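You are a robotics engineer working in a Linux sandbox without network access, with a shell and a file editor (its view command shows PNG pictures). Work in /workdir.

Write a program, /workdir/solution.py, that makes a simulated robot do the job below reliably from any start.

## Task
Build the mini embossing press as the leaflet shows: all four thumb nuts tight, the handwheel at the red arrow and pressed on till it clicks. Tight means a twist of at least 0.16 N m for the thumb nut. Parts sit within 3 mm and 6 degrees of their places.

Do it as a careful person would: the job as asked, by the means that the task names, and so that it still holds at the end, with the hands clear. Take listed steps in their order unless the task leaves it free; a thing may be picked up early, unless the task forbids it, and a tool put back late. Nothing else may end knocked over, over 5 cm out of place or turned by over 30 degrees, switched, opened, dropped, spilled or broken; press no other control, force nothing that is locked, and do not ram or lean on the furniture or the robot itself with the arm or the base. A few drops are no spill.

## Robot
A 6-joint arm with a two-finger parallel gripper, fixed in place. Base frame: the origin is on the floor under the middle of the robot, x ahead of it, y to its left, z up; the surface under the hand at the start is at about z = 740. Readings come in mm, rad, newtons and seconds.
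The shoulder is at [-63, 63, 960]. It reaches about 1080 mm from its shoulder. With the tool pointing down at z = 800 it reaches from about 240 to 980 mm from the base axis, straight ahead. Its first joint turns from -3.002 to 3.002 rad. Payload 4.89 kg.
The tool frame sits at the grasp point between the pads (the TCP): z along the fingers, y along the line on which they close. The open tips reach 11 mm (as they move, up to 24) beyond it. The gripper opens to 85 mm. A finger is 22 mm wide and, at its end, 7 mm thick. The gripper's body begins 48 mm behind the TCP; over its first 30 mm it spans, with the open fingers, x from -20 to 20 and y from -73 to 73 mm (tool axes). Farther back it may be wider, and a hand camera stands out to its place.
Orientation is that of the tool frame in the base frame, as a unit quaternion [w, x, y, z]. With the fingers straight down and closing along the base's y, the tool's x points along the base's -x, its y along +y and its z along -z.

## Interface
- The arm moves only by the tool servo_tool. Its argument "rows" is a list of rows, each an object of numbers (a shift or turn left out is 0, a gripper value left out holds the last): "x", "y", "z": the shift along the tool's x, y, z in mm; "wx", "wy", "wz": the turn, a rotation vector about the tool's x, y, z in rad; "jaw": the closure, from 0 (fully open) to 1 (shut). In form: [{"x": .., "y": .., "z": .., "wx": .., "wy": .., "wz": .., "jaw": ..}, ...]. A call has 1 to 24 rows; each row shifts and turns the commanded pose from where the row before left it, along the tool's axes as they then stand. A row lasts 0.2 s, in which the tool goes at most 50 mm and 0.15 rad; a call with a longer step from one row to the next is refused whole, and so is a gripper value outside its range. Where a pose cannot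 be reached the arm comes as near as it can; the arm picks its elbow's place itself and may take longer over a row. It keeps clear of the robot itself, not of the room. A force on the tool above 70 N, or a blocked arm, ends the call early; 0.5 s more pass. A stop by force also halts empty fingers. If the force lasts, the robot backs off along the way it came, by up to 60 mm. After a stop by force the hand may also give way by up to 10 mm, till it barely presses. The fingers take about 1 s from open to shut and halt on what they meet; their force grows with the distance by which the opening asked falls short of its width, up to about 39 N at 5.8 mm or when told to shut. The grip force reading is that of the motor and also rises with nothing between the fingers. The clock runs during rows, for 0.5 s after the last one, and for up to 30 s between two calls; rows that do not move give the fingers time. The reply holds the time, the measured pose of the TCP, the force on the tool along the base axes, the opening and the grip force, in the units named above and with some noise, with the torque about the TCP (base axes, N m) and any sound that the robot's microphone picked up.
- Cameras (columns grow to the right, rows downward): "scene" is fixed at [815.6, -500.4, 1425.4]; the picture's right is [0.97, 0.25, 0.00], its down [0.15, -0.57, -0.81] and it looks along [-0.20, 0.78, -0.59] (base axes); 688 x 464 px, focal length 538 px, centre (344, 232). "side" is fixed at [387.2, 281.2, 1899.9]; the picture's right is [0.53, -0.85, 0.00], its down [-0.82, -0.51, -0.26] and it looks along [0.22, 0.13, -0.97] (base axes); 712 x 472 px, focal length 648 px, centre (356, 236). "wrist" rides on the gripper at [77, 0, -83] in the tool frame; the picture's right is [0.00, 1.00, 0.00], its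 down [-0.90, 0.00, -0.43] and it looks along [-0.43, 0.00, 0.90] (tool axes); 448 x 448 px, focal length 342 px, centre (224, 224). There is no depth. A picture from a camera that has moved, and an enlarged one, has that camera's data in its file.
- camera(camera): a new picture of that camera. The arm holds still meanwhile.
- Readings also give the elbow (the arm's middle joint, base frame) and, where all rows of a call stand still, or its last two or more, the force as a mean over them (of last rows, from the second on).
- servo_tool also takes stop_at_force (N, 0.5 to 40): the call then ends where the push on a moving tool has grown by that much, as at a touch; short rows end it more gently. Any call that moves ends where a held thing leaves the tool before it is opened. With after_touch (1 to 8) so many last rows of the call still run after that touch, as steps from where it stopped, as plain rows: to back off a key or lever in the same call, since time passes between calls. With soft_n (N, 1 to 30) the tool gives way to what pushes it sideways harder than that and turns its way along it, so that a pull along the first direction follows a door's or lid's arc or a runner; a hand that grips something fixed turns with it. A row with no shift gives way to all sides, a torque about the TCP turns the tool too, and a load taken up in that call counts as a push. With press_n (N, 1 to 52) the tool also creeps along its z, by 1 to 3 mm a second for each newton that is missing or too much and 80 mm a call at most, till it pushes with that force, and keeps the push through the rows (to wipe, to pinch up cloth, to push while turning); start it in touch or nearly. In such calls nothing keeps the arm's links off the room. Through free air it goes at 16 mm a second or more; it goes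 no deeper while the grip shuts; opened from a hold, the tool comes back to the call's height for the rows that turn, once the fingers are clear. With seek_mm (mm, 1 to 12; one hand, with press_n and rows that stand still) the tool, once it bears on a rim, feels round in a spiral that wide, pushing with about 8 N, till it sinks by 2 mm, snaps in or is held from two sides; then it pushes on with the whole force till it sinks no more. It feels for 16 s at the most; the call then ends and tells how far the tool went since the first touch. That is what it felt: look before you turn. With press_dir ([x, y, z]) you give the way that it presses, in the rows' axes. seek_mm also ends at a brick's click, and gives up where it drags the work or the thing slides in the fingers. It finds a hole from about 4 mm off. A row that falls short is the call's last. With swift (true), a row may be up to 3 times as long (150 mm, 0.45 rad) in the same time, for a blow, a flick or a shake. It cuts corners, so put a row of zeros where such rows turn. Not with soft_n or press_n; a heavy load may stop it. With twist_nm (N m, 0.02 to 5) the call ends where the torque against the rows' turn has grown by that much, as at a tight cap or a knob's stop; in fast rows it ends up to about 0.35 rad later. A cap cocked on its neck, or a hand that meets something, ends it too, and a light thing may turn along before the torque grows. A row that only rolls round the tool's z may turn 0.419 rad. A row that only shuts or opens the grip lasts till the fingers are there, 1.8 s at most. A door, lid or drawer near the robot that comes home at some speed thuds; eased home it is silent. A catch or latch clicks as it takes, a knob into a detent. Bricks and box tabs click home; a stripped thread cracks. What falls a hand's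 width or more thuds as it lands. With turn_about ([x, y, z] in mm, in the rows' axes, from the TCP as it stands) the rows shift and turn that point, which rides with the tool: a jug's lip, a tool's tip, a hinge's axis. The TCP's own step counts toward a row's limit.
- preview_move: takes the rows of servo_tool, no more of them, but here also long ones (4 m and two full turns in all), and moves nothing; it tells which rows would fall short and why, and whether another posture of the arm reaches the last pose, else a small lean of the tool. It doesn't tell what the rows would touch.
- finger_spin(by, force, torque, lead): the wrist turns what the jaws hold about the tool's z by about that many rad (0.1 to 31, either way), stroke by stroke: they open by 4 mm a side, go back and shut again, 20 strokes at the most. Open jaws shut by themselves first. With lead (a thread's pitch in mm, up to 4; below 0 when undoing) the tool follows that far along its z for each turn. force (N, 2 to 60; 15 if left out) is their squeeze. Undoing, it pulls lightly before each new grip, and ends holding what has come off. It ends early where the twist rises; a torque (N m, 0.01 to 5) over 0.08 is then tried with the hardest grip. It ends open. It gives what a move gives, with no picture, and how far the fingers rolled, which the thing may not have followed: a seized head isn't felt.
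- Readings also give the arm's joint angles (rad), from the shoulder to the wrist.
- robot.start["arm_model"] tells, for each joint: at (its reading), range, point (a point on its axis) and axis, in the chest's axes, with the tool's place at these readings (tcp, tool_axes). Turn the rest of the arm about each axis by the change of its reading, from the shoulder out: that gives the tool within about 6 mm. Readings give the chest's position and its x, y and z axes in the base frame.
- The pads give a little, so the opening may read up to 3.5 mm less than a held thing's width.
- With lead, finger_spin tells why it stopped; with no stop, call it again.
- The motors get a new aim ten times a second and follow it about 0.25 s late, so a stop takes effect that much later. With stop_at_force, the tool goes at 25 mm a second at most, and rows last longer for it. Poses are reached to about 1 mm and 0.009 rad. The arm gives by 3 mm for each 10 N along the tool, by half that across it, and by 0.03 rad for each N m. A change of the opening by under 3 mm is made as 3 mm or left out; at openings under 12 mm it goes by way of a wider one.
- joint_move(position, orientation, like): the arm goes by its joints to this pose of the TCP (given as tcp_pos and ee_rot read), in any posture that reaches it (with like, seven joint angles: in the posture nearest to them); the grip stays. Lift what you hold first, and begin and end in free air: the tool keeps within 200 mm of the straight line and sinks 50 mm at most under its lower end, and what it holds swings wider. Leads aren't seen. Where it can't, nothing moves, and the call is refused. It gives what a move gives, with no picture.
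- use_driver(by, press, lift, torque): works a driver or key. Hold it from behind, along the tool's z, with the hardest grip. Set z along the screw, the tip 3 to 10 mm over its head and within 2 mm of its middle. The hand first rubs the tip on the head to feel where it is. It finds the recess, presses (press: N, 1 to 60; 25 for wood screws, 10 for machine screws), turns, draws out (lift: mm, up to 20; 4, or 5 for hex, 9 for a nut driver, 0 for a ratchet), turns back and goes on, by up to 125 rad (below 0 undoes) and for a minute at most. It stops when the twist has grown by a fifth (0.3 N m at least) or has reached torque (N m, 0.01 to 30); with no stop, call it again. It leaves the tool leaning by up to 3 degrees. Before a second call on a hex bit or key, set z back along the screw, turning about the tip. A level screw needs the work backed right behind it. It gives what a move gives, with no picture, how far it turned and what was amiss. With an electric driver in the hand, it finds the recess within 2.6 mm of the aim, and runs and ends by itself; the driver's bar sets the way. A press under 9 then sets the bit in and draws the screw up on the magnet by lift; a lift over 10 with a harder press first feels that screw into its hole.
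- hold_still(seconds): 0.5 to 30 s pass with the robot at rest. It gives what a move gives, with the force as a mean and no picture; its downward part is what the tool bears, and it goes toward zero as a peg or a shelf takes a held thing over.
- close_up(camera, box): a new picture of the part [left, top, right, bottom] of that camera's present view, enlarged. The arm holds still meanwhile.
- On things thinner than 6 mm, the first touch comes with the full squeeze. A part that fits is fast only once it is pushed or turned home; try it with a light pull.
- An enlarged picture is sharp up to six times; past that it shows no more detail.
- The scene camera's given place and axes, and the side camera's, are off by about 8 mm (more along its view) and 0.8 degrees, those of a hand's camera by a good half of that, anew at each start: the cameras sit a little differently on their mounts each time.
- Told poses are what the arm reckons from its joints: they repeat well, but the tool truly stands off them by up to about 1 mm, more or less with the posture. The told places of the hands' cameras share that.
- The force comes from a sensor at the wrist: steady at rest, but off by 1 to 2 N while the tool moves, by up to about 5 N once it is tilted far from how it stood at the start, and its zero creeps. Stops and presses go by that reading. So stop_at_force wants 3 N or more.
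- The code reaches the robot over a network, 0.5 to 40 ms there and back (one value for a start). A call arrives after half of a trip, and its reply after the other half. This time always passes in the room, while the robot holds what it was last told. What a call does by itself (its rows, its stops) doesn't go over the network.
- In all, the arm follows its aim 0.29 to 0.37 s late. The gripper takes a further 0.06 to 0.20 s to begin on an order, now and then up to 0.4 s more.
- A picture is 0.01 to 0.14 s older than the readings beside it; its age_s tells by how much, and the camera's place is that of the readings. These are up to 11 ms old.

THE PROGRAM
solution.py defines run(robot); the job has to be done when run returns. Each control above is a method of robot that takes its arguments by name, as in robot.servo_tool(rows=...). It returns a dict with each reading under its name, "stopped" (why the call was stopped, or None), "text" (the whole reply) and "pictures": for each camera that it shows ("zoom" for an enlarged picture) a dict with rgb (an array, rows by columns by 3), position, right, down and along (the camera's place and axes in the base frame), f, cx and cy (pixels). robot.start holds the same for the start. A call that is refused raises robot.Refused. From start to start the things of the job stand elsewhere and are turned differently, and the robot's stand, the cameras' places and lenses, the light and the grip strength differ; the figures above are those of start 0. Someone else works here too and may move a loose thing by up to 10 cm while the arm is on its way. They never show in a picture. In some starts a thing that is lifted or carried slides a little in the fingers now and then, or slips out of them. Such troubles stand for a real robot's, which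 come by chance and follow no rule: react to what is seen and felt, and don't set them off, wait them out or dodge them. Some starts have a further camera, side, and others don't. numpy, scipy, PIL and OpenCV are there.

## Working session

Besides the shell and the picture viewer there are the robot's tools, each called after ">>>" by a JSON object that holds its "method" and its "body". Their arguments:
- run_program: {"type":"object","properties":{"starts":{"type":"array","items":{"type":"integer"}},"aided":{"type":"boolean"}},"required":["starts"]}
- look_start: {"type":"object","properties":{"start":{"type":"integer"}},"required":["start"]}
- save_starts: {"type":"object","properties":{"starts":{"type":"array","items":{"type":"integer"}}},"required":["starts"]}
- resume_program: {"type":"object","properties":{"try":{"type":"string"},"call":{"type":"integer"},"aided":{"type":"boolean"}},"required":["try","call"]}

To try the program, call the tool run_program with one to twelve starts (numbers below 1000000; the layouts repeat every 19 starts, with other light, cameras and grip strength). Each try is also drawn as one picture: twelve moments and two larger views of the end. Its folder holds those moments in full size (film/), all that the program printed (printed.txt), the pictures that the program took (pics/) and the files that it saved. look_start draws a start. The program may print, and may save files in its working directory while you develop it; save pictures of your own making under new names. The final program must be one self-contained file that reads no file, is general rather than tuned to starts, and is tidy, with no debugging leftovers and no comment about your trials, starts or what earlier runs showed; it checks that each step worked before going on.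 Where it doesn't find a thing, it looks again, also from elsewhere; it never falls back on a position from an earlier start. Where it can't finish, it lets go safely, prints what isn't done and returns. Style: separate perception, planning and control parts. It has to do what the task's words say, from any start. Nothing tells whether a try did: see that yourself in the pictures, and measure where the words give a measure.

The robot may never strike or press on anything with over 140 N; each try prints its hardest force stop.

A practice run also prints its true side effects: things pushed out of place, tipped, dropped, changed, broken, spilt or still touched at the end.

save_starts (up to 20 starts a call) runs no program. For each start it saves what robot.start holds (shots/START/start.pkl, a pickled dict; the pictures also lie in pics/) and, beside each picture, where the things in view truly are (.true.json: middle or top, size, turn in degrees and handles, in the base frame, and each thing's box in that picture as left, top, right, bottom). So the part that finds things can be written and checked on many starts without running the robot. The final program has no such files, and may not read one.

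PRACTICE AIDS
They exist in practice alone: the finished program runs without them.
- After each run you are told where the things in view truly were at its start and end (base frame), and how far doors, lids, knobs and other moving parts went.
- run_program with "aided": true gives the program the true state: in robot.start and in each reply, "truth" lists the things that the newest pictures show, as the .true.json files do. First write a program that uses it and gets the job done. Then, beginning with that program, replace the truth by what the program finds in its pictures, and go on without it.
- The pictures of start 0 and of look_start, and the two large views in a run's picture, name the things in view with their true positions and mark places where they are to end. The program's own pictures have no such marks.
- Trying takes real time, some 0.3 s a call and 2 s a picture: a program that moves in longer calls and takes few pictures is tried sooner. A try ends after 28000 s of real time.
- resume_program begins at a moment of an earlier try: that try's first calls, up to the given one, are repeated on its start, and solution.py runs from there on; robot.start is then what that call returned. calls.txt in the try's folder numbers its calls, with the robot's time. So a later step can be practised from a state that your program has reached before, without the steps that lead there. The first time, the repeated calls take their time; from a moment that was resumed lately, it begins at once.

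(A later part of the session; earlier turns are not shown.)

>>> {"method": "run_program", "body": {"starts": [181,182,183,184,185,186,187,188,189,190,191,192]}}

```text
start 181: the program ran to its end; ended at 1658 s after 594 calls; force stops 0; side effects: none; picture: runs/045_start181/film.png
truly, at the start (base frame, mm): press base middle [631.0, 413.0, 801.0], turned -130.0 degrees; foot bearing middle [339.0, 363.0, 763.0], turned 83.0 degrees; foot bearing middle [527.0, 524.0, 765.0], turned 50.0 degrees; double bearing middle [357.0, 518.0, 765.0], turned -13.0 degrees; double bearing middle [476.0, 676.0, 762.0], turned -59.0 degrees; bearing cap middle [394.0, 425.0, 757.0], turned 101.0 degrees; bearing cap middle [534.0, 632.0, 749.0], turned -179.0 degrees; long drive roller middle [667.0, 54.0, 763.0], turned 41.0 degrees; short idle roller middle [700.0, 103.0, 763.0], turned 41.0 degrees; feed table middle [799.0, 269.0, 779.0], turned -49.0 degrees; feed table middle [944.0, 310.0, 771.0], turned -51.0 degrees; handle plate middle [729.0, 181.0, 776.0], turned -49.0 degrees; thumb nut middle [199.0, 508.0, 751.0], turned -44.0 degrees; thumb nut middle [292.0, 579.0, 755.0], turned -134.0 degrees; thumb nut middle [329.0, 609.0, 755.0], turned -47.0 degrees; thumb nut middle [386.0, 647.0, 755.0], turned 26.0 degrees
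truly, at the end (base frame, mm): press base middle [631.0, 413.0, 801.0], turned -130.0 degrees; foot bearing middle [674.0, 464.0, 773.0], turned 50.0 degrees; foot bearing middle [588.0, 362.0, 773.0], turned 50.0 degrees; double bearing middle [589.0, 362.0, 807.0], turned -130.0 degrees; double bearing middle [674.0, 463.0, 807.0], turned 50.0 degrees; bearing cap middle [589.0, 362.0, 833.0], turned -129.0 degrees; bearing cap middle [673.0, 464.0, 833.0], turned -130.0 degrees; long drive roller middle [623.0, 402.0, 789.0], turned 140.0 degrees; short idle roller middle [631.0, 413.0, 823.0], turned 140.0 degrees; feed table middle [596.0, 441.0, 787.0], turned -130.0 degrees; feed table middle [665.0, 384.0, 787.0], turned -130.0 degrees; handle plate middle [631.0, 413.0, 860.0], turned -130.0 degrees; thumb nut middle [609.0, 345.0, 856.0], turned 150.0 degrees; thumb nut middle [694.0, 446.0, 856.0], turned -129.0 degrees; thumb nut middle [568.0, 379.0, 856.0], turned 150.0 degrees; thumb nut middle [653.0, 480.0, 856.0], turned -160.0 degrees
Setback: the part slipped out of the fingers.
Setback: the bearing cap is not where it was.
The press is built.

start 182: the program ran to its end; ended at 1615 s after 597 calls; force stops 0; side effects: none; picture: runs/045_start182/film.png
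truly, at the start (base frame, mm): press base middle [764.0, 471.0, 801.0], turned -130.0 degrees; foot bearing middle [420.0, 439.0, 765.0], turned 7.0 degrees; foot bearing middle [596.0, 611.0, 765.0], turned -132.0 degrees; double bearing middle [425.0, 529.0, 765.0], turned -44.0 degrees; double bearing middle [549.0, 736.0, 762.0], turned 111.0 degrees; bearing cap middle [508.0, 632.0, 757.0], turned -144.0 degrees; bearing cap middle [654.0, 695.0, 749.0], turned 57.0 degrees; long drive roller middle [774.0, 116.0, 763.0], turned 45.0 degrees; short idle roller middle [803.0, 167.0, 763.0], turned 45.0 degrees; feed table middle [891.0, 339.0, 779.0], turned -45.0 degrees; feed table middle [1011.0, 246.0, 779.0], turned 120.0 degrees; handle plate middle [827.0, 247.0, 776.0], turned -45.0 degrees; thumb nut middle [320.0, 631.0, 755.0], turned 44.0 degrees; thumb nut middle [389.0, 634.0, 755.0], turned 137.0 degrees; thumb nut middle [410.0, 683.0, 755.0], turned -134.0 degrees; thumb nut middle [527.0, 792.0, 747.0], turned -55.0 degrees
truly, at the end (base frame, mm): press base middle [728.0, 459.0, 801.0], turned -130.0 degrees; foot bearing middle [771.0, 510.0, 773.0], turned 50.0 degrees; foot bearing middle [685.0, 409.0, 773.0], turned -130.0 degrees; double bearing middle [685.0, 409.0, 807.0], turned -130.0 degrees; double bearing middle [771.0, 510.0, 807.0], turned 50.0 degrees; bearing cap middle [685.0, 409.0, 833.0], turned -130.0 degrees; bearing cap middle [771.0, 509.0, 833.0], turned 50.0 degrees; long drive roller middle [719.0, 449.0, 789.0], turned 140.0 degrees; short idle roller middle [728.0, 460.0, 823.0], turned -40.0 degrees; feed table middle [693.0, 489.0, 787.0], turned -131.0 degrees; feed table middle [762.0, 430.0, 787.0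], turned 49.0 degrees; handle plate middle [729.0, 459.0, 860.0], turned -130.0 degrees; thumb nut middle [705.0, 392.0, 856.0], turned 104.0 degrees; thumb nut middle [750.0, 527.0, 856.0], turned -122.0 degrees; thumb nut middle [664.0, 427.0, 856.0], turned -31.0 degrees; thumb nut middle [791.0, 492.0, 856.0], turned -17.0 degrees
The press is built.

start 183: the program ran to its end; ended at 1624 s after 590 calls; force stops 0; side effects: none; picture: runs/045_start183/film.png
truly, at the start (base frame, mm): press base middle [607.0, 500.0, 801.0], turned 71.0 degrees; foot bearing middle [270.0, 450.0, 765.0], turned -120.0 degrees; foot bearing middle [426.0, 586.0, 765.0], turned -45.0 degrees; double bearing middle [216.0, 514.0, 765.0], turned -2.0 degrees; double bearing middle [515.0, 663.0, 757.0], turned -18.0 degrees; bearing cap middle [348.0, 510.0, 757.0], turned -48.0 degrees; bearing cap middle [375.0, 776.0, 754.0], turned -84.0 degrees; long drive roller middle [624.0, 124.0, 763.0], turned 45.0 degrees; short idle roller middle [654.0, 175.0, 763.0], turned 45.0 degrees; feed table middle [731.0, 369.0, 779.0], turned -101.0 degrees; feed table middle [901.0, 309.0, 771.0], turned -31.0 degrees; handle plate middle [678.0, 255.0, 776.0], turned -45.0 degrees; thumb nut middle [185.0, 597.0, 755.0], turned -135.0 degrees; thumb nut middle [226.0, 622.0, 755.0], turned 83.0 degrees; thumb nut middle [293.0, 696.0, 755.0], turned 56.0 degrees; thumb nut middle [321.0, 732.0, 755.0], turned -135.0 degrees
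truly, at the end (base frame, mm): press base middle [607.0, 500.0, 801.0], turned -159.0 degrees; foot bearing middle [670.0, 523.0, 773.0], turned 21.0 degrees; foot bearing middle [546.0, 477.0, 773.0], turned 21.0 degrees; double bearing middle [546.0, 477.0, 807.0], turned 21.0 degrees; double bearing middle [670.0, 523.0, 807.0], turned 21.0 degrees; bearing cap middle [545.0, 477.0, 833.0], turned -159.0 degrees; bearing cap middle [669.0, 524.0, 833.0], turned -160.0 degrees; long drive roller middle [595.0, 496.0, 789.0], turned 111.0 degrees; short idle roller middle [608.0, 500.0, 823.0], turned 111.0 degrees; feed table middle [591.0, 542.0, 787.0], turned -159.0 degrees; feed table middle [623.0, 458.0, 787.0], turned -159.0 degrees; handle plate middle [608.0, 501.0, 860.0], turned -160.0 degrees; thumb nut middle [678.0, 498.0, 856.0], turned 133.0 degrees; thumb nut middle [555.0, 452.0, 856.0], turned 134.0 degrees; thumb nut middle [659.0, 549.0, 856.0], turned 102.0 degrees; thumb nut middle [536.0, 502.0, 856.0], turned -122.0 degrees
Setback: the thumb nut is not where it was.
Setback: the thumb nut is not where it was.
The press is built.

start 184: the program ran to its end; ended at 1836 s after 684 calls; force stops 0; side effects: none; picture: runs/045_start184/film.png
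truly, at the start (base frame, mm): press base middle [746.0, 488.0, 801.0], turned 163.0 degrees; foot bearing middle [455.0, 509.0, 765.0], turned -150.0 degrees; foot bearing middle [567.0, 620.0, 765.0], turned -108.0 degrees; double bearing middle [409.0, 430.0, 762.0], turned -98.0 degrees; double bearing middle [659.0, 689.0, 757.0], turned 160.0 degrees; bearing cap middle [389.0, 576.0, 757.0], turned -45.0 degrees; bearing cap middle [509.0, 680.0, 757.0], turned 117.0 degrees; long drive roller middle [774.0, 116.0, 763.0], turned 45.0 degrees; short idle roller middle [803.0, 167.0, 763.0], turned 45.0 degrees; feed table middle [891.0, 340.0, 779.0], turned -45.0 degrees; feed table middle [1067.0, 343.0, 771.0], turned -65.0 degrees; handle plate middle [827.0, 248.0, 776.0], turned -45.0 degrees; thumb nut middle [354.0, 596.0, 755.0], turned -21.0 degrees; thumb nut middle [373.0, 668.0, 755.0], turned 131.0 degrees; thumb nut middle [399.0, 731.0, 752.0], turned -127.0 degrees; thumb nut middle [464.0, 733.0, 755.0], turned -135.0 degrees
truly, at the end (base frame, mm): press base middle [723.0, 465.0, 801.0], turned -157.0 degrees; foot bearing middle [784.0, 490.0, 773.0], turned 23.0 degrees; foot bearing middle [662.0, 439.0, 773.0], turned 23.0 degrees; double bearing middle [663.0, 439.0, 807.0], turned 23.0 degrees; double bearing middle [784.0, 490.0, 807.0], turned 23.0 degrees; bearing cap middle [662.0, 439.0, 833.0], turned -157.0 degrees; bearing cap middle [784.0, 490.0, 833.0], turned 23.0 degrees; long drive roller middle [711.0, 459.0, 789.0], turned 113.0 degrees; short idle roller middle [724.0, 465.0, 823.0], turned 113.0 degrees; feed table middle [706.0, 506.0, 787.0], turned -158.0 degrees; feed table middle [741.0, 424.0, 787.0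], turned -157.0 degrees; handle plate middle [723.0, 465.0, 860.0], turned -157.0 degrees; thumb nut middle [773.0, 515.0, 856.0], turned 15.0 degrees; thumb nut middle [673.0, 414.0, 856.0], turned 26.0 degrees; thumb nut middle [794.0, 466.0, 856.0], turned 136.0 degrees; thumb nut middle [652.0, 464.0, 856.0], turned -119.0 degrees
Setback: the part slipped out of the fingers.
Setback: the part slipped out of the fingers.
The press is built.

start 185: the program ran to its end; ended at 1828 s after 672 calls; force stops 0; side effects: none; picture: runs/045_start185/film.png
truly, at the start (base frame, mm): press base middle [613.0, 420.0, 801.0], turned -14.0 degrees; foot bearing middle [382.0, 521.0, 765.0], turned 133.0 degrees; foot bearing middle [428.0, 516.0, 765.0], turned -45.0 degrees; double bearing middle [145.0, 469.0, 749.0], turned 36.0 degrees; double bearing middle [390.0, 728.0, 757.0], turned 57.0 degrees; bearing cap middle [337.0, 400.0, 757.0], turned 115.0 degrees; bearing cap middle [450.0, 638.0, 749.0], turned 65.0 degrees; long drive roller middle [632.0, 46.0, 763.0], turned 45.0 degrees; short idle roller middle [662.0, 96.0, 763.0], turned 45.0 degrees; feed table middle [749.0, 269.0, 779.0], turned -45.0 degrees; feed table middle [984.0, 299.0, 771.0], turned -64.0 degrees; handle plate middle [686.0, 177.0, 776.0], turned -45.0 degrees; thumb nut middle [199.0, 523.0, 755.0], turned 90.0 degrees; thumb nut middle [232.0, 571.0, 755.0], turned -135.0 degrees; thumb nut middle [296.0, 600.0, 755.0], turned 91.0 degrees; thumb nut middle [322.0, 662.0, 755.0], turned -135.0 degrees
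truly, at the end (base frame, mm): press base middle [611.0, 418.0, 801.0], turned -124.0 degrees; foot bearing middle [575.0, 364.0, 773.0], turned 56.0 degrees; foot bearing middle [649.0, 473.0, 773.0], turned -124.0 degrees; double bearing middle [575.0, 364.0, 807.0], turned 56.0 degrees; double bearing middle [649.0, 473.0, 807.0], turned 56.0 degrees; bearing cap middle [648.0, 473.0, 833.0], turned 55.0 degrees; bearing cap middle [574.0, 363.0, 833.0], turned -124.0 degrees; long drive roller middle [604.0, 407.0, 789.0], turned 146.0 degrees; short idle roller middle [612.0, 419.0, 823.0], turned 146.0 degrees; feed table middle [574.0, 444.0, 787.0], turned -124.0 degrees; feed table middle [649.0, 393.0, 787.0], turned -124.0 degrees; handle plate middle [612.0, 418.0, 860.0], turned -124.0 degrees; thumb nut middle [597.0, 349.0, 856.0], turned -71.0 degrees; thumb nut middle [671.0, 458.0, 856.0], turned 57.0 degrees; thumb nut middle [626.0, 488.0, 856.0], turned 176.0 degrees; thumb nut middle [552.0, 379.0, 856.0], turned -57.0 degrees
Setback: the thumb nut is not where it was.
Setback: the thumb nut is not where it was.
The press is built.

start 186: the program ran to its end; ended at 1799 s after 661 calls; force stops 0; side effects: none; picture: runs/045_start186/film.png
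truly, at the start (base frame, mm): press base middle [688.0, 474.0, 801.0], turned -42.0 degrees; foot bearing middle [401.0, 492.0, 765.0], turned -10.0 degrees; foot bearing middle [569.0, 554.0, 765.0], turned 12.0 degrees; double bearing middle [436.0, 561.0, 765.0], turned 48.0 degrees; double bearing middle [474.0, 629.0, 765.0], turned 154.0 degrees; bearing cap middle [321.0, 457.0, 755.0], turned -167.0 degrees; bearing cap middle [470.0, 750.0, 749.0], turned 45.0 degrees; long drive roller middle [736.0, 65.0, 763.0], turned 49.0 degrees; short idle roller middle [762.0, 118.0, 763.0], turned 49.0 degrees; feed table middle [794.0, 333.0, 779.0], turned -46.0 degrees; feed table middle [980.0, 249.0, 776.0], turned 58.0 degrees; handle plate middle [774.0, 222.0, 776.0], turned -45.0 degrees; thumb nut middle [274.0, 560.0, 755.0], turned 177.0 degrees; thumb nut middle [338.0, 607.0, 755.0], turned -135.0 degrees; thumb nut middle [383.0, 652.0, 755.0], turned -135.0 degrees; thumb nut middle [428.0, 697.0, 755.0], turned -135.0 degrees
truly, at the end (base frame, mm): press base middle [688.0, 474.0, 801.0], turned -122.0 degrees; foot bearing middle [724.0, 531.0, 773.0], turned -122.0 degrees; foot bearing middle [653.0, 419.0, 773.0], turned 58.0 degrees; double bearing middle [654.0, 418.0, 807.0], turned 58.0 degrees; double bearing middle [724.0, 530.0, 807.0], turned 58.0 degrees; bearing cap middle [653.0, 418.0, 833.0], turned -122.0 degrees; bearing cap middle [724.0, 530.0, 833.0], turned 58.0 degrees; long drive roller middle [681.0, 463.0, 789.0], turned 148.0 degrees; short idle roller middle [689.0, 475.0, 823.0], turned 148.0 degrees; feed table middle [650.0, 498.0, 787.0], turned -123.0 degrees; feed table middle [727.0, 450.0, 787.0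], turned 58.0 degrees; handle plate middle [689.0, 474.0, 860.0], turned -122.0 degrees; thumb nut middle [676.0, 404.0, 856.0], turned -113.0 degrees; thumb nut middle [746.0, 516.0, 856.0], turned -122.0 degrees; thumb nut middle [630.0, 433.0, 856.0], turned -52.0 degrees; thumb nut middle [700.0, 544.0, 856.0], turned -115.0 degrees
Setback: the part slipped out of the fingers.
The press is built.

start 187: the program ran to its end; ended at 1587 s after 554 calls; force stops 0; side effects: none; picture: runs/045_start187/film.png
truly, at the start (base frame, mm): press base middle [671.0, 423.0, 801.0], turned -125.0 degrees; foot bearing middle [433.0, 455.0, 765.0], turned -153.0 degrees; foot bearing middle [525.0, 531.0, 765.0], turned 59.0 degrees; double bearing middle [331.0, 440.0, 765.0], turned 92.0 degrees; double bearing middle [593.0, 614.0, 757.0], turned -24.0 degrees; bearing cap middle [387.0, 360.0, 757.0], turned -1.0 degrees; bearing cap middle [494.0, 638.0, 755.0], turned 175.0 degrees; long drive roller middle [683.0, 48.0, 763.0], turned 44.0 degrees; short idle roller middle [714.0, 99.0, 763.0], turned 44.0 degrees; feed table middle [772.0, 306.0, 779.0], turned -114.0 degrees; feed table middle [949.0, 165.0, 779.0], turned -114.0 degrees; handle plate middle [739.0, 179.0, 776.0], turned -46.0 degrees; thumb nut middle [249.0, 451.0, 752.0], turned 144.0 degrees; thumb nut middle [303.0, 571.0, 755.0], turned -135.0 degrees; thumb nut middle [355.0, 658.0, 755.0], turned 148.0 degrees; thumb nut middle [411.0, 675.0, 755.0], turned 150.0 degrees
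truly, at the end (base frame, mm): press base middle [671.0, 423.0, 801.0], turned -125.0 degrees; foot bearing middle [709.0, 478.0, 773.0], turned -125.0 degrees; foot bearing middle [633.0, 369.0, 773.0], turned 55.0 degrees; double bearing middle [709.0, 478.0, 807.0], turned 55.0 degrees; double bearing middle [633.0, 369.0, 807.0], turned -125.0 degrees; bearing cap middle [633.0, 369.0, 833.0], turned 55.0 degrees; bearing cap middle [709.0, 477.0, 833.0], turned -125.0 degrees; long drive roller middle [663.0, 413.0, 789.0], turned 145.0 degrees; short idle roller middle [671.0, 424.0, 823.0], turned 145.0 degrees; feed table middle [708.0, 398.0, 787.0], turned -125.0 degrees; feed table middle [634.0, 450.0, 787.0], turned -125.0 degrees; handle plate middle [671.0, 424.0, 860.0], turned -125.0 degrees; thumb nut middle [655.0, 354.0, 856.0], turned -177.0 degrees; thumb nut middle [731.0, 462.0, 856.0], turned -114.0 degrees; thumb nut middle [611.0, 385.0, 856.0], turned -153.0 degrees; thumb nut middle [687.0, 493.0, 856.0], turned -153.0 degrees
The press is built.

start 188: the program ran to its end; ended at 1666 s after 583 calls; force stops 0; side effects: none; picture: runs/045_start188/film.png
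truly, at the start (base frame, mm): press base middle [706.0, 397.0, 801.0], turned -44.0 degrees; foot bearing middle [438.0, 385.0, 765.0], turned -45.0 degrees; foot bearing middle [614.0, 499.0, 763.0], turned -107.0 degrees; double bearing middle [406.0, 479.0, 765.0], turned 170.0 degrees; double bearing middle [576.0, 570.0, 762.0], turned -28.0 degrees; bearing cap middle [382.0, 328.0, 755.0], turned 25.0 degrees; bearing cap middle [517.0, 682.0, 749.0], turned 112.0 degrees; long drive roller middle [738.0, 10.0, 763.0], turned 45.0 degrees; short idle roller middle [768.0, 61.0, 763.0], turned 45.0 degrees; feed table middle [803.0, 271.0, 779.0], turned -53.0 degrees; feed table middle [991.0, 185.0, 775.0], turned -1.0 degrees; handle plate middle [792.0, 142.0, 776.0], turned -45.0 degrees; thumb nut middle [296.0, 477.0, 755.0], turned 158.0 degrees; thumb nut middle [313.0, 548.0, 755.0], turned -23.0 degrees; thumb nut middle [402.0, 577.0, 755.0], turned -156.0 degrees; thumb nut middle [428.0, 627.0, 755.0], turned -135.0 degrees
truly, at the end (base frame, mm): press base middle [707.0, 397.0, 801.0], turned -144.0 degrees; foot bearing middle [760.0, 437.0, 773.0], turned -144.0 degrees; foot bearing middle [654.0, 359.0, 773.0], turned -144.0 degrees; double bearing middle [653.0, 357.0, 807.0], turned 36.0 degrees; double bearing middle [761.0, 436.0, 807.0], turned -144.0 degrees; bearing cap middle [759.0, 436.0, 833.0], turned 36.0 degrees; bearing cap middle [653.0, 358.0, 833.0], turned 36.0 degrees; long drive roller middle [696.0, 389.0, 789.0], turned 126.0 degrees; short idle roller middle [706.0, 397.0, 823.0], turned 126.0 degrees; feed table middle [680.0, 433.0, 787.0], turned -144.0 degrees; feed table middle [733.0, 361.0, 787.0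], turned 37.0 degrees; handle plate middle [707.0, 398.0, 860.0], turned -144.0 degrees; thumb nut middle [744.0, 458.0, 856.0], turned -142.0 degrees; thumb nut middle [669.0, 336.0, 856.0], turned 6.0 degrees; thumb nut middle [776.0, 414.0, 856.0], turned 135.0 degrees; thumb nut middle [637.0, 380.0, 856.0], turned -83.0 degrees
The press is built.

start 189: the program ran to its end; ended at 1766 s after 645 calls; force stops 0; side effects: none; picture: runs/045_start189/film.png
truly, at the start (base frame, mm): press base middle [711.0, 494.0, 801.0], turned -154.0 degrees; foot bearing middle [295.0, 545.0, 765.0], turned -58.0 degrees; foot bearing middle [517.0, 591.0, 765.0], turned 53.0 degrees; double bearing middle [328.0, 502.0, 765.0], turned 119.0 degrees; double bearing middle [553.0, 659.0, 749.0], turned -135.0 degrees; bearing cap middle [358.0, 613.0, 757.0], turned -129.0 degrees; bearing cap middle [486.0, 737.0, 754.0], turned 155.0 degrees; long drive roller middle [703.0, 116.0, 763.0], turned 45.0 degrees; short idle roller middle [733.0, 167.0, 763.0], turned 45.0 degrees; feed table middle [820.0, 340.0, 779.0], turned -45.0 degrees; feed table middle [1068.0, 331.0, 771.0], turned 120.0 degrees; handle plate middle [757.0, 248.0, 776.0], turned -45.0 degrees; thumb nut middle [208.0, 567.0, 749.0], turned -34.0 degrees; thumb nut middle [256.0, 586.0, 755.0], turned -66.0 degrees; thumb nut middle [348.0, 687.0, 755.0], turned -135.0 degrees; thumb nut middle [393.0, 733.0, 755.0], turned -135.0 degrees
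truly, at the end (base frame, mm): press base middle [700.0, 494.0, 801.0], turned -154.0 degrees; foot bearing middle [760.0, 523.0, 773.0], turned 26.0 degrees; foot bearing middle [641.0, 465.0, 773.0], turned -154.0 degrees; double bearing middle [760.0, 523.0, 807.0], turned -154.0 degrees; double bearing middle [640.0, 465.0, 807.0], turned 26.0 degrees; bearing cap middle [759.0, 523.0, 833.0], turned -153.0 degrees; bearing cap middle [640.0, 464.0, 833.0], turned 26.0 degrees; long drive roller middle [688.0, 488.0, 789.0], turned 116.0 degrees; short idle roller middle [701.0, 494.0, 823.0], turned 116.0 degrees; feed table middle [680.0, 534.0, 787.0], turned -154.0 degrees; feed table middle [720.0, 453.0, 787.0], turned 26.0 degrees; handle plate middle [701.0, 494.0, 860.0], turned -154.0 degrees; thumb nut middle [771.0, 498.0, 856.0], turned 8.0 degrees; thumb nut middle [652.0, 441.0, 856.0], turned -1.0 degrees; thumb nut middle [747.0, 547.0, 856.0], turned -62.0 degrees; thumb nut middle [629.0, 489.0, 856.0], turned -63.0 degrees
Setback: no short idle roller is in sight.
The press is built.

start 190: the program ran to its end; ended at 2100 s after 834 calls; force stops 0; side effects: none; picture: runs/045_start190/film.png
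truly, at the start (base frame, mm): press base middle [682.0, 397.0, 801.0], turned 69.0 degrees; foot bearing middle [486.0, 443.0, 765.0], turned -64.0 degrees; foot bearing middle [570.0, 516.0, 765.0], turned -45.0 degrees; double bearing middle [325.0, 420.0, 749.0], turned -135.0 degrees; double bearing middle [528.0, 559.0, 765.0], turned -45.0 degrees; bearing cap middle [463.0, 535.0, 757.0], turned -135.0 degrees; bearing cap middle [598.0, 632.0, 753.0], turned -65.0 degrees; long drive roller middle [753.0, 36.0, 763.0], turned 49.0 degrees; short idle roller middle [779.0, 89.0, 763.0], turned 49.0 degrees; feed table middle [833.0, 290.0, 779.0], turned -170.0 degrees; feed table middle [1047.0, 320.0, 771.0], turned -102.0 degrees; handle plate middle [798.0, 170.0, 776.0], turned -41.0 degrees; thumb nut middle [353.0, 528.0, 755.0], turned -153.0 degrees; thumb nut middle [373.0, 571.0, 755.0], turned -135.0 degrees; thumb nut middle [419.0, 617.0, 755.0], turned -135.0 degrees; thumb nut middle [482.0, 673.0, 755.0], turned 48.0 degrees
truly, at the end (base frame, mm): press base middle [681.0, 397.0, 801.0], turned -151.0 degrees; foot bearing middle [739.0, 429.0, 773.0], turned -150.0 degrees; foot bearing middle [624.0, 365.0, 773.0], turned -151.0 degrees; double bearing middle [623.0, 365.0, 807.0], turned 29.0 degrees; double bearing middle [739.0, 429.0, 807.0], turned -151.0 degrees; bearing cap middle [738.0, 429.0, 833.0], turned -151.0 degrees; bearing cap middle [623.0, 365.0, 833.0], turned -151.0 degrees; long drive roller middle [668.0, 390.0, 789.0], turned 119.0 degrees; short idle roller middle [681.0, 397.0, 823.0], turned 119.0 degrees; feed table middle [659.0, 436.0, 787.0], turned -150.0 degrees; feed table middle [703.0, 358.0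, 787.0], turned -151.0 degrees; handle plate middle [681.0, 397.0, 860.0], turned -151.0 degrees; thumb nut middle [610.0, 388.0, 856.0], turned 141.0 degrees; thumb nut middle [725.0, 453.0, 856.0], turned 129.0 degrees; thumb nut middle [636.0, 341.0, 856.0], turned -148.0 degrees; thumb nut middle [752.0, 405.0, 856.0], turned 92.0 degrees
Setback: the part slipped out of the fingers.
Setback: the thumb nut is not where it was.
Setback: the handwheel is no longer in the fingers.
Setback: no handwheel is in sight.
Setback: no handwheel is in sight.
Setback: no handwheel is in sight.
Setback: no handwheel is in sight.
Setback: no handwheel is in sight.
Setback: no handwheel is in sight.
Stopped: the handwheel could not be fitted.
Not fitted: 1 x handwheel.

start 191: the program ran to its end; ended at 1666 s after 599 calls; force stops 0; side effects: none; picture: runs/045_start191/film.png
truly, at the start (base frame, mm): press base middle [670.0, 483.0, 801.0], turned -74.0 degrees; foot bearing middle [403.0, 530.0, 765.0], turned 130.0 degrees; foot bearing middle [534.0, 622.0, 765.0], turned -45.0 degrees; double bearing middle [353.0, 579.0, 765.0], turned 50.0 degrees; double bearing middle [611.0, 701.0, 761.0], turned 165.0 degrees; bearing cap middle [259.0, 586.0, 754.0], turned -113.0 degrees; bearing cap middle [475.0, 700.0, 757.0], turned -65.0 degrees; long drive roller middle [738.0, 152.0, 763.0], turned 45.0 degrees; short idle roller middle [768.0, 203.0, 763.0], turned 45.0 degrees; feed table middle [871.0, 358.0, 779.0], turned 102.0 degrees; feed table middle [1010.0, 289.0, 778.0], turned 16.0 degrees; handle plate middle [792.0, 283.0, 776.0], turned -45.0 degrees; thumb nut middle [286.0, 664.0, 755.0], turned 15.0 degrees; thumb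 nut middle [348.0, 673.0, 755.0], turned 40.0 degrees; thumb nut middle [421.0, 728.0, 755.0], turned 76.0 degrees; thumb nut middle [555.0, 743.0, 747.0], turned -172.0 degrees
truly, at the end (base frame, mm): press base middle [671.0, 484.0, 801.0], turned -123.0 degrees; foot bearing middle [709.0, 539.0, 773.0], turned 57.0 degrees; foot bearing middle [636.0, 429.0, 773.0], turned -123.0 degrees; double bearing middle [709.0, 539.0, 807.0], turned -123.0 degrees; double bearing middle [635.0, 428.0, 807.0], turned -123.0 degrees; bearing cap middle [635.0, 429.0, 833.0], turned -122.0 degrees; bearing cap middle [708.0, 539.0, 833.0], turned -124.0 degrees; long drive roller middle [665.0, 472.0, 789.0], turned 147.0 degrees; short idle roller middle [671.0, 484.0, 823.0], turned 147.0 degrees; feed table middle [634.0, 508.0, 787.0], turned 57.0 degrees; feed table middle [709.0, 459.0, 787.0], turned 57.0 degrees; handle plate middle [672.0, 483.0, 860.0], turned -123.0 degrees; thumb nut middle [658.0, 414.0, 856.0], turned 20.0 degrees; thumb nut middle [730.0, 524.0, 856.0], turned 57.0 degrees; thumb nut middle [613.0, 443.0, 856.0], turned 178.0 degrees; thumb nut middle [685.0, 554.0, 856.0], turned 177.0 degrees
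Setback: the part slipped out of the fingers.
The press is built.

start 192: the program ran to its end; ended at 1644 s after 581 calls; force stops 0; side effects: none; picture: runs/045_start192/film.png
truly, at the start (base frame, mm): press base middle [758.0, 346.0, 801.0], turned -119.0 degrees; foot bearing middle [492.0, 334.0, 765.0], turned 164.0 degrees; foot bearing middle [616.0, 469.0, 765.0], turned 60.0 degrees; double bearing middle [367.0, 356.0, 765.0], turned 96.0 degrees; double bearing middle [527.0, 488.0, 765.0], turned -45.0 degrees; bearing cap middle [451.0, 468.0, 757.0], turned -52.0 degrees; bearing cap middle [440.0, 576.0, 757.0], turned -136.0 degrees; long drive roller middle [774.0, -25.0, 763.0], turned 45.0 degrees; short idle roller middle [803.0, 26.0, 763.0], turned 45.0 degrees; feed table middle [891.0, 198.0, 779.0], turned -45.0 degrees; feed table middle [1026.0, 113.0, 779.0], turned -172.0 degrees; handle plate middle [827.0, 106.0, 776.0], turned -45.0 degrees; thumb nut middle [328.0, 455.0, 755.0], turned -135.0 degrees; thumb nut middle [356.0, 523.0, 755.0], turned -17.0 degrees; thumb nut middle [404.0, 548.0, 755.0], turned 103.0 degrees; thumb nut middle [556.0, 660.0, 747.0], turned 80.0 degrees
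truly, at the end (base frame, mm): press base middle [758.0, 347.0, 801.0], turned -129.0 degrees; foot bearing middle [801.0, 398.0, 773.0], turned 51.0 degrees; foot bearing middle [717.0, 296.0, 773.0], turned -129.0 degrees; double bearing middle [800.0, 398.0, 807.0], turned -129.0 degrees; double bearing middle [717.0, 296.0, 807.0], turned -129.0 degrees; bearing cap middle [800.0, 399.0, 833.0], turned -129.0 degrees; bearing cap middle [716.0, 295.0, 833.0], turned -129.0 degrees; long drive roller middle [750.0, 336.0, 789.0], turned 141.0 degrees; short idle roller middle [759.0, 347.0, 823.0], turned 141.0 degrees; feed table middle [723.0, 375.0, 787.0], turned -129.0 degrees; feed table middle [793.0, 318.0, 787.0], turned -129.0 degrees; handle plate middle [759.0, 347.0, 860.0], turned -129.0 degrees; thumb nut middle [738.0, 278.0, 856.0], turned -75.0 degrees; thumb nut middle [779.0, 415.0, 856.0], turned 82.0 degrees; thumb nut middle [821.0, 381.0, 856.0], turned 82.0 degrees; thumb nut middle [696.0, 312.0, 856.0], turned 141.0 degrees
The press is built.
```

View /workdir/runs/045_start190/film.png

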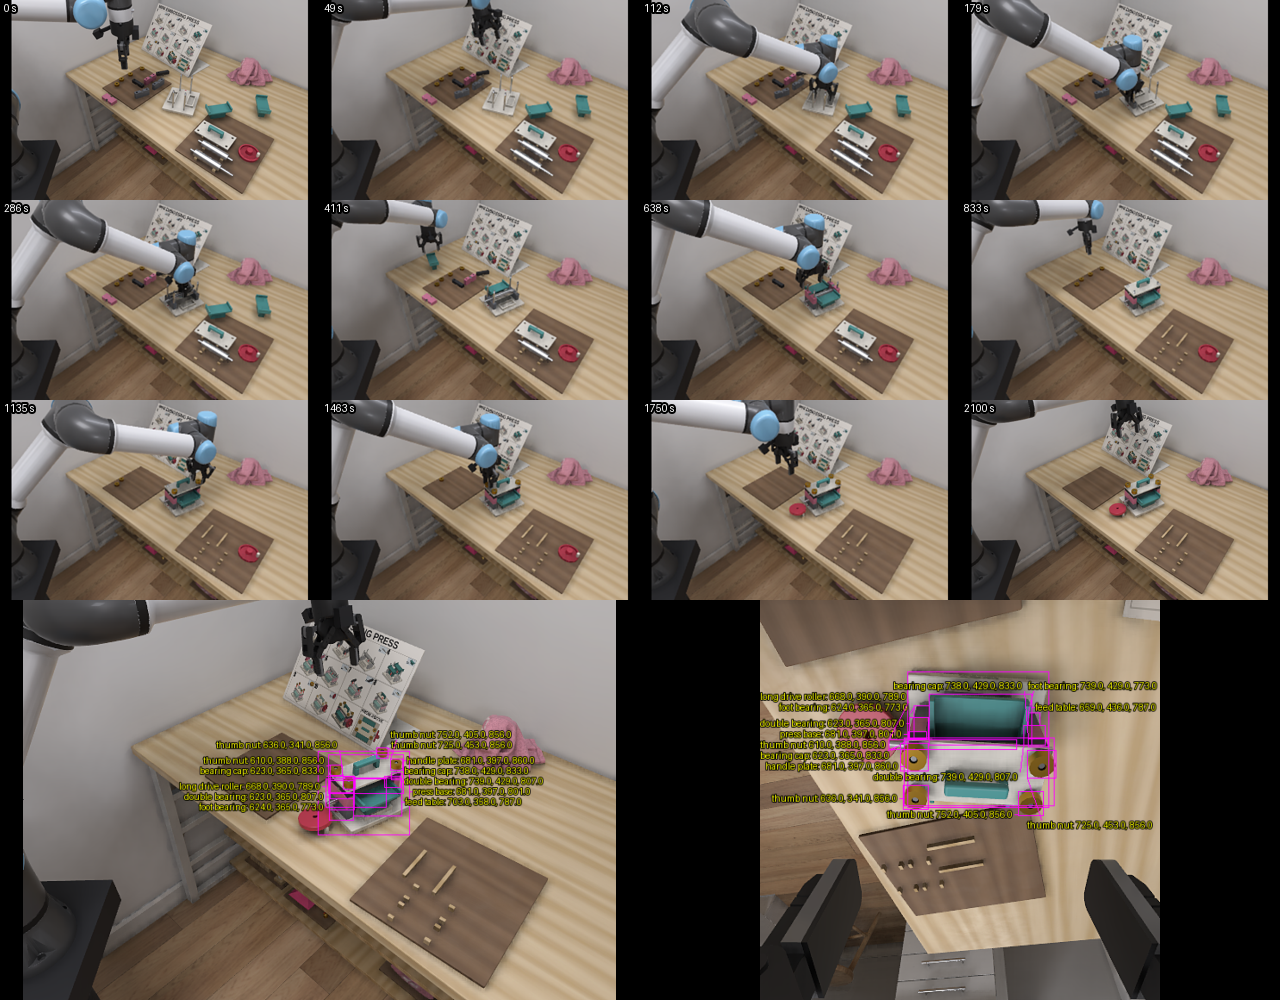

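```bash
cd /workdir; sed -n '560,640p' runs/045_start190/calls.txt | paste - - - - | column -t; ls runs/045_start190/pics | wc -l; ls runs/045_start190/pics | tail -150 | grep png | tr '\n' ' '; cat wheels.py
```

```text
570
740_wrist.png 743_wrist.png 745_wrist.png 747_wrist.png 749_wrist.png 751_wrist.png 753_wrist.png 755_wrist.png 758_wrist.png 760_wrist.png 762_wrist.png 764_wrist.png 766_wrist.png 768_wrist.png 770_wrist.png 772_wrist.png 774_wrist.png 776_wrist.png 779_wrist.png 781_wrist.png 783_wrist.png 785_wrist.png 787_wrist.png 789_wrist.png 791_wrist.png 793_wrist.png 795_wrist.png 797_wrist.png 799_wrist.png 801_wrist.png 803_wrist.png 806_wrist.png 809_wrist.png 811_wrist.png 813_wrist.png 815_wrist.png 817_wrist.png 819_wrist.png 821_wrist.png 823_wrist.png 825_wrist.png 827_wrist.png 829_wrist.png 831_wrist.png 833_wrist.png 835_wrist.png 838_wrist.png 840_wrist.png 842_wrist.png 844_wrist.png 846_wrist.png 848_wrist.png 850_wrist.png 852_wrist.png 854_wrist.png 856_wrist.png 858_wrist.png 860_wrist.png 862_wrist.png 864_wrist.png 866_wrist.png 869_wrist.png 871_wrist.png 873_wrist.png 875_wrist.png 877_wrist.png 879_wrist.png 881_wrist.png 883_wrist.png 885_wrist.png 887_wrist.png 889_wrist.png 891_wrist.png 893_wrist.png 896_wrist.png import sys,glob,cv2,numpy as np
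ims=[]
for d in sorted(glob.glob(f'/workdir/runs/{sys.argv[1]}*')):
    fs=sorted(glob.glob(d+'/pics/*_wrist.png'),key=lambda f:int(f.split('/')[-1].split('_')[0]))[-3:]
    best=None
    for f in fs:
        im=cv2.imread(f);b,g,r=[im[...,k].astype(int) for k in range(3)]
        red=(r>2.2*g)&(r>2.0*b)&(r>60)
        if best is None or red.sum()>best[0]: best=(red.sum(),im)
    if best is None: continue
    im=cv2.resize(best[1][20:380,44:404],(320,320),interpolation=cv2.INTER_AREA)
    cv2.putText(im,d[-8:],(4,16),0,0.6,(0,255,255),2);ims.append(im)
while len(ims)%4: ims.append(ims[0]*0)
cv2.imwrite('v/a.png',np.vstack([np.hstack(ims[i:i+4]) for i in range(0,len(ims),4)]))bash: column: command not found
```

```bash
cd /workdir; sed -n '585,660p' runs/045_start190/calls.txt | paste - - - - ; ls runs/045_start190/pics | grep png | sort -n | awk -F_ '$1>630 && $1<740' | tr '\n' ' '; cat build.py
```

```text
585 1498.4 s camera	586 1500.2 s servo_tool	587 1500.2 s camera	588 1504.2 s servo_tool
589 1509.8 s servo_tool	590 1512.6 s servo_tool	591 1512.7 s camera	592 1516.2 s servo_tool
593 1516.2 s camera	594 1517.7 s servo_tool	595 1518.9 s servo_tool	596 1520.6 s servo_tool
597 1520.6 s camera	598 1523.0 s servo_tool	599 1524.0 s servo_tool	600 1525.0 s servo_tool
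601 1526.3 s servo_tool	602 1528.4 s servo_tool	603 1528.4 s camera	604 1529.5 s servo_tool
605 1532.0 s servo_tool	606 1532.0 s camera	607 1537.6 s servo_tool	608 1538.9 s servo_tool
609 1540.3 s servo_tool	610 1542.0 s servo_tool	611 1596.7 s finger_spin	612 1598.4 s servo_tool
613 1662.1 s finger_spin	614 1663.7 s servo_tool	615 1703.0 s finger_spin	616 1703.9 s servo_tool
617 1705.1 s servo_tool	618 1706.6 s servo_tool	619 1706.6 s camera	620 1708.4 s servo_tool
621 1711.5 s servo_tool	622 1711.5 s camera	623 1714.0 s servo_tool	624 1714.0 s camera
625 1716.4 s servo_tool	626 1721.5 s servo_tool	627 1721.6 s camera	628 1725.1 s servo_tool
629 1725.1 s camera	630 1726.6 s servo_tool	631 1727.9 s servo_tool	632 1729.5 s servo_tool
633 1729.6 s camera	634 1733.0 s servo_tool	635 1734.1 s servo_tool	636 1735.2 s servo_tool
637 1736.2 s servo_tool	638 1737.9 s servo_tool	639 1739.9 s servo_tool	640 1739.9 s camera
641 1741.2 s servo_tool	642 1743.7 s servo_tool	643 1743.7 s camera	644 1745.4 s servo_tool
645 1745.4 s camera	646 1747.5 s servo_tool	647 1750.1 s servo_tool	648 1750.2 s camera
649 1752.6 s servo_tool	650 1752.7 s camera	651 1756.1 s servo_tool	652 1756.2 s camera
653 1761.5 s servo_tool	654 1761.5 s camera	655 1763.3 s servo_tool	656 1763.4 s camera
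657 1765.2 s servo_tool	658 1765.3 s camera	659 1767.1 s servo_tool	660 1767.2 s camera
632_wrist.png 636_wrist.png 638_wrist.png 640_wrist.png 642_wrist.png 644_wrist.png 648_wrist.png 650_wrist.png 654_wrist.png 660_wrist.png 663_wrist.png 678_wrist.png 681_wrist.png 683_wrist.png 686_wrist.png 688_wrist.png 692_wrist.png 699_wrist.png 702_wrist.png 704_wrist.png 708_wrist.png 710_wrist.png 712_wrist.png 714_wrist.png 716_wrist.png 718_wrist.png 720_wrist.png 722_wrist.png 724_wrist.png 726_wrist.png 728_wrist.png 730_wrist.png 732_wrist.png 734_wrist.png 736_wrist.png 738_wrist.png import glob,sys,re
parts=[open(f).read().strip('\n') for f in sorted(glob.glob('/workdir/src/[0-9]*.py'))]
text='\n\n\n'.join(parts)+'\n'
if 'final' in sys.argv:
    text=re.sub(r'\n\n\ndef trace\(.*?print\(\*words\)','',text,flags=re.S)
    text='\n'.join(l for l in text.split('\n') if not l.lstrip().startswith('trace('))
else:
    text+=open('/workdir/tail_dev.py').read()+''.join(a+'\n' for a in sys.argv[1:])
compile(text,'solution.py','exec')
open('/workdir/solution.py','w').write(text);print(len(text.split('\n')),'lines')
```

```bash
cd /workdir; python - <<'E'
import cv2,numpy as np
fs=[681,683,686,688,692,699,702,704,708,710,712,714]
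ims=[]
for f in fs:
    im=cv2.resize(cv2.imread(f'runs/045_start190/pics/{f}_wrist.png'),(336,336),interpolation=cv2.INTER_AREA)
    cv2.putText(im,str(f),(4,18),0,0.6,(0,255,255),2);ims.append(im)
cv2.imwrite('v/a.png',np.vstack([np.hstack(ims[i:i+4]) for i in range(0,12,4)]))
E
cat tail_dev.py
```

```text
# ---- development only ----
TRACE = 1
RESUME = None
NOSIDE = False
_run, _advance, _get_ready = run, advance, get_ready
_KINDS = {k.name: k for k in ORDER + (BASE,)}
_SNAPS = {}
class _Recorder:
    def __init__(self, robot):
        self.robot, self.start, self.log = robot, robot.start, []
        self.Refused = robot.Refused
    def __getattr__(self, name):
        def call(**kw):
            reply = getattr(self.robot, name)(**kw)
            keep = dict(reply)
            keep["pictures"] = {k: dict(p, rgb=cv2.imencode(".png", np.ascontiguousarray(p["rgb"]))[1]) for k, p in reply.get("pictures", {}).items()}
            self.log.append((name, kw, keep))
            return reply
        return call
def trace(*words, level=1):
    if TRACE >= level:
        print(f"[{len(_REC.log)}]" if "_REC" in globals() else "", *words, flush=True)
def _snap(b):
    w = b.world
    site = {k: v for k, v in w.site.__dict__.items() if k != "grid"}
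    return dict(site=site, press=w.press.pose, loose=[(t.kind.name, t.pose) for t in w.loose], fitted=[(t.kind.name, t.pose) for t in w.fitted],
                cal=(b.eyes.calibration.error, b.eyes.calibration.cast), aim=b.arm.aim, reading={k: v for k, v in b.arm.reading.items() if k != "pictures"})
def _restore(b, s):
    w = b.world
    w.site = Site.__new__(Site); w.site.__dict__.update(s["site"]); w.site.grid = Grid((-500, -900), (1500, 1300))
    w.press, w.loose, w.fitted = Thing(BASE, s["press"]), [Thing(_KINDS[n], p) for n, p in s["loose"]], []
    for n, p in s["fitted"]: w.fit_on(_KINDS[n], p)
    b.eyes.calibration.error, b.eyes.calibration.cast = s["cal"]
    b.arm.aim, b.arm.reading = s["aim"], s["reading"]
def advance(builder, *a):
    if "_REC" in globals():
        _SNAPS[len(_REC.log)] = _snap(builder)
        trace("SNAP")
    return _advance(builder, *a)
def get_ready(builder):
    if RESUME:
        return _restore(builder, _OLD["snaps"][RESUME[1]])
    _get_ready(builder)
    if "_REC" in globals():
        _SNAPS[len(_REC.log)] = _snap(builder)
def run(robot):
    import pickle, time, traceback
    global _REC, _OLD
    np.set_printoptions(suppress=True, linewidth=170)
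    _REC = _Recorder(robot); t0 = time.time(); c0 = time.process_time()
    if RESUME:
        _OLD = pickle.load(open(f"/workdir/runs/{RESUME[0]}/log.pkl", "rb"))
        _REC.start, _REC.log = _OLD["start"], _OLD["log"][:RESUME[1]]
    if NOSIDE:
        _REC.start = dict(_REC.start, pictures={k: v for k, v in _REC.start["pictures"].items() if k != "side"})
    import io, contextlib
    with open("trace.txt", "w") as out, contextlib.redirect_stdout(out):
        try:
            _run(_REC)
        except Exception:
            print(traceback.format_exc()[-1200:])
        finally:
            pickle.dump(dict(start=dict(_REC.start), log=_REC.log, snaps=_SNAPS), open("log.pkl", "wb"))
    print("".join(l for l in open("trace.txt") if not l.startswith("["))[-900:], end="")
    print("real s", round(time.time() - t0), "cpu", round(time.process_time() - c0), "calls", len(_REC.log), "pictures", sum(n in ("camera", "close_up") for n, _, _ in _REC.log))
DROPS = None   # (seed, chance, names or None, (first, last) seconds after gripping)
_go, _pick, _done = Builder.go, Builder.lift, {}
def _lift(self, way):
    _done["t"] = self.arm.reading["clock"]
    return _pick(self, way)
Builder.lift = _lift
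def _go_dropping(self, goal, stride=45.0):
    if DROPS and self.load and self.load.kind is not BASE and stride == 32:
        name = self.load.kind.name
        key = (name, len(self.world.fitted))
        rng = _done.setdefault("rng", np.random.default_rng(DROPS[0] + int(abs(self.eyes.first["position"][0]) * 10)))
        if key not in _done and (DROPS[2] is None or any(n in name for n in DROPS[2])):
            _done[key] = 1
            legs = self.planner.route(self.arm.aim, goal, self.arm.width, self.load)
            if legs and rng.random() < DROPS[1]:
                when, t, poses = rng.uniform(*DROPS[3]), self.arm.reading["clock"] - _done["t"], []
                t0 = t
                for leg in legs:
                    for p in self.planner.leg(*leg, stride):
                        t += 0.2
                        if t < when: poses.append(p)
                    t += 0.5
                if poses: self.arm.follow(poses, 0)
                self.arm.grip(min(self.grasp.width + 8, 85))
                trace("DROP", name, np.round(self.arm.pose[:3, 3]), "to press", round(norm((self.arm.pose[:3, 3] - self.world.press.centre)[:2])), "t", round(when, 1), "in", round(t0, 1), round(t, 1))
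                self.grasp = Grasp(self.grasp.hold, 999)
                raise Setback("dropped for the test")
    return _go(self, goal, stride)
Builder.go = _go_dropping
LAB = None   # (names, repeats): only pick, carry and drop these
_build = build
def build(builder):
    if not LAB:
        return _build(builder)
    world, planner = builder.world, builder.planner
    get_ready(builder)
    if not planner.suits_well(world.press.pose):
        persist(builder, lambda _: shift_press(builder), 4)
    for name in LAB[0]:
        kind = next(k for k in ORDER if name in k.name)
        world.due = lambda: kind
        for n in range(LAB[1]):
            def step(setbacks):
                for key in [k for k in _done if not isinstance(k, str)]: del _done[key]
                try:
                    return advance(builder, kind, setbacks)
                except Setback as s:
                    if "for the test" not in str(s): raise
                    recover(builder, s)
                    return True
            ok = persist(builder, step, 12)
            print("LAB", name, n, ok)
            if not ok:
                if builder.holds(): builder.set_aside()
                break
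LOSE = None  # seed: the believed pose of the press is upset after each stage
_fit_all = fit_all
def fit_all(builder, kind):
    _fit_all(builder, kind)
    if LOSE and kind is not WHEEL:
        rng = _done.setdefault("rng2", np.random.default_rng(LOSE + int(abs(builder.eyes.first["position"][0]) * 10)))
        if rng.random() > 0.3: return
        builder.withdraw()
        step = np.r_[rng.uniform(5, 100) * towards(rng.uniform(0, 360)), 0, 0, rng.uniform(-25, 25)]
        trace("LOSE", np.round(builder.world.press.pose[:3, 3]), round(heading_of(builder.world.press.pose[:, 0])), "by", np.round(step))
        builder.world.press.pose = nudged(builder.world.press.pose, step)
        persist(builder, lambda _: builder.inspect_press(), 4)
        trace("FOUND", np.round(builder.world.press.pose[:3, 3]), round(heading_of(builder.world.press.pose[:, 0])))
TWIST = False  # every part's first pick is a twisted one
_plan = Planner.plan
def _plan_twisted(self, thing):
    key = ("tw", thing.kind.name, len(self.world.fitted))
    if TWIST and key not in _done and any(n in thing.kind.name for n in TWIST):
        _done[key] = 1
        plan = self.indirect(self.picks(thing, twists=(-30, 30) if len(self.world.fitted) % 2 else (-15, 15)), thing.centre)
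        trace("TWIST", plan and (plan.pick.twist, plan.pick.grasp.width, plan.pick.opening))
        if plan: return plan
    return _plan(self, thing)
Planner.plan = _plan_twisted
FLIP = 0  # so many times: the wheel is laid on its face, and then has to be brought back upright
_build2 = build
def build(builder):
    if not FLIP:
        return _build2(builder)
    world, planner = builder.world, builder.planner
    get_ready(builder)
    if not planner.suits_well(world.press.pose):
        persist(builder, lambda _: shift_press(builder), 4)
    world.due = lambda: WHEEL
    rng = np.random.default_rng(int(abs(builder.eyes.first["position"][0]) * 10))
    def spoil(setbacks):
        wheel = look_again(builder, next(t for t in world.loose if t.kind is WHEEL))
        if wheel.pose[2, 2] < 0:
            return True
        things = planner.others(wheel)
        for pick in [p for p in planner.picks(wheel) if p.grasp.width < 70]:
            for spot in planner.spots(WHEEL.shape, world.press.centre + rng.uniform(150, 300) * towards(rng.uniform(0, 360)), things)[:12]:
                for heading in rng.uniform(0, 360, 20):
                    for side in (1, -1):
                        turn = about(Z, heading) @ about(pick.tool[:3, 1], side * 102) @ wheel.pose[:3, :3]
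                        pose = resting(WHEEL.shape, turn, spot, world.site.ground(spot))
                        tool = pose @ inv(pick.grasp.hold)
                        if pose[2, 0] < -0.8 and tilt_of(tool) < 76 and planner.clearance([shifted(tool, k * Z) for k in (0, 30, 60)], 40, things, slack=2) > 2:
                            trace("SPOIL", np.round(spot), round(tilt_of(pick.tool)), round(tilt_of(tool)))
                            builder.pick(pick); builder.put_down(pose); builder.arm.line(shifted(builder.arm.aim, 30 * Z))
                            return True
        raise Setback("cannot spoil")
    class Done(BaseException): pass
    def fit(goal): raise Done()
    builder.fit = fit
    for n in range(FLIP):
        if not persist(builder, spoil, 3): break
        try:
            persist(builder, lambda setbacks: advance(builder, WHEEL, setbacks), 14)
            print("FLIP", n, False); break
        except Done:
            print("FLIP", n, True, builder.grasp.width); builder.set_aside()
```

View /workdir/v/a.png

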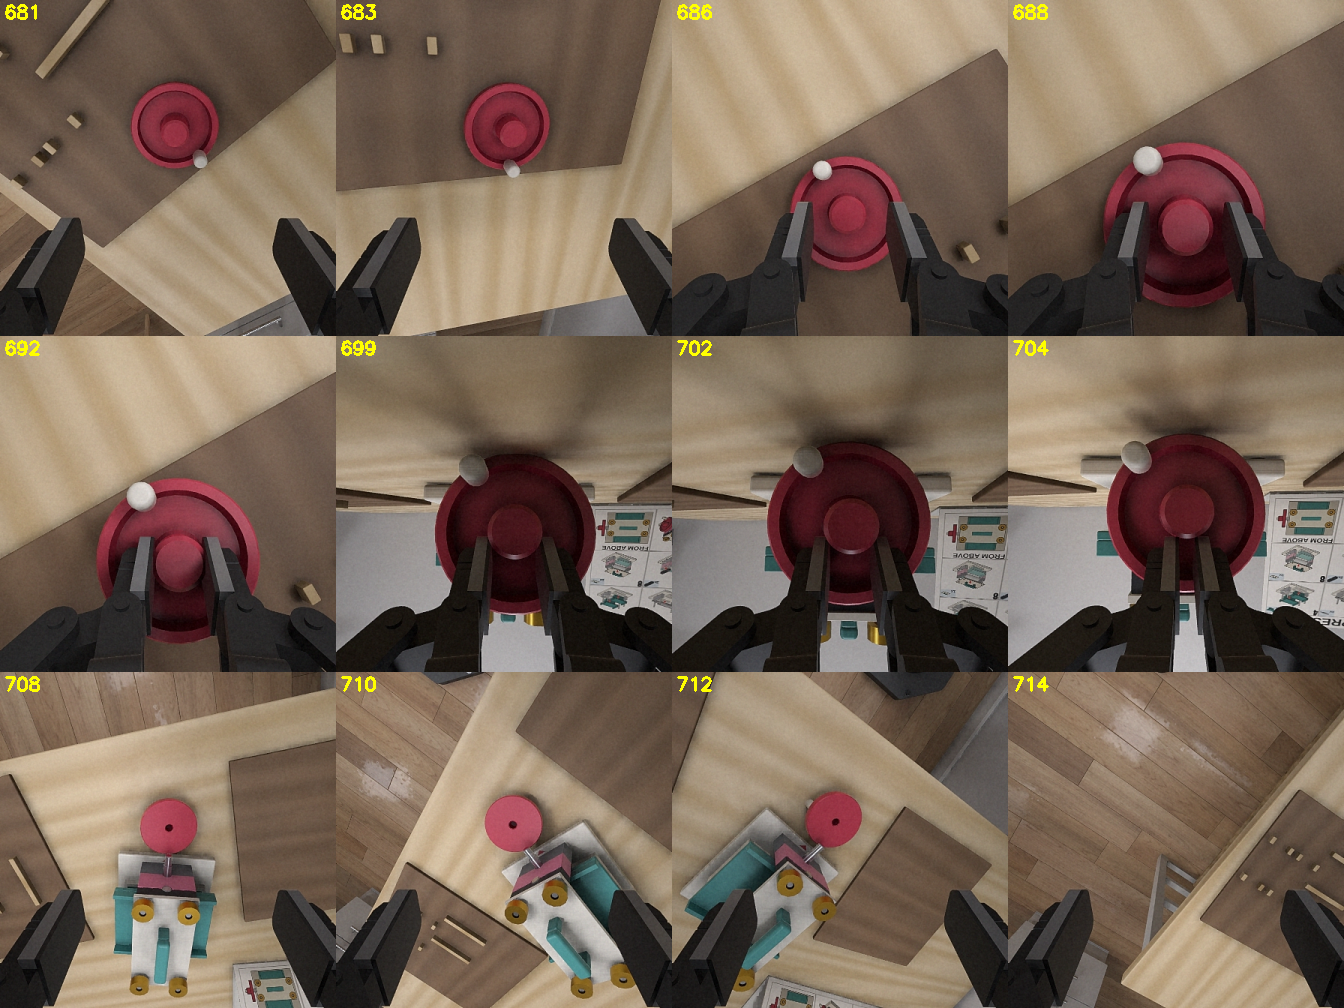

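>>> {"method": "save_starts", "body": {"starts": [190]}}

```text
shots/190: start.pkl, pics/000_scene.true.json, pics/000_wrist.true.json, pics/000_side.true.json
```

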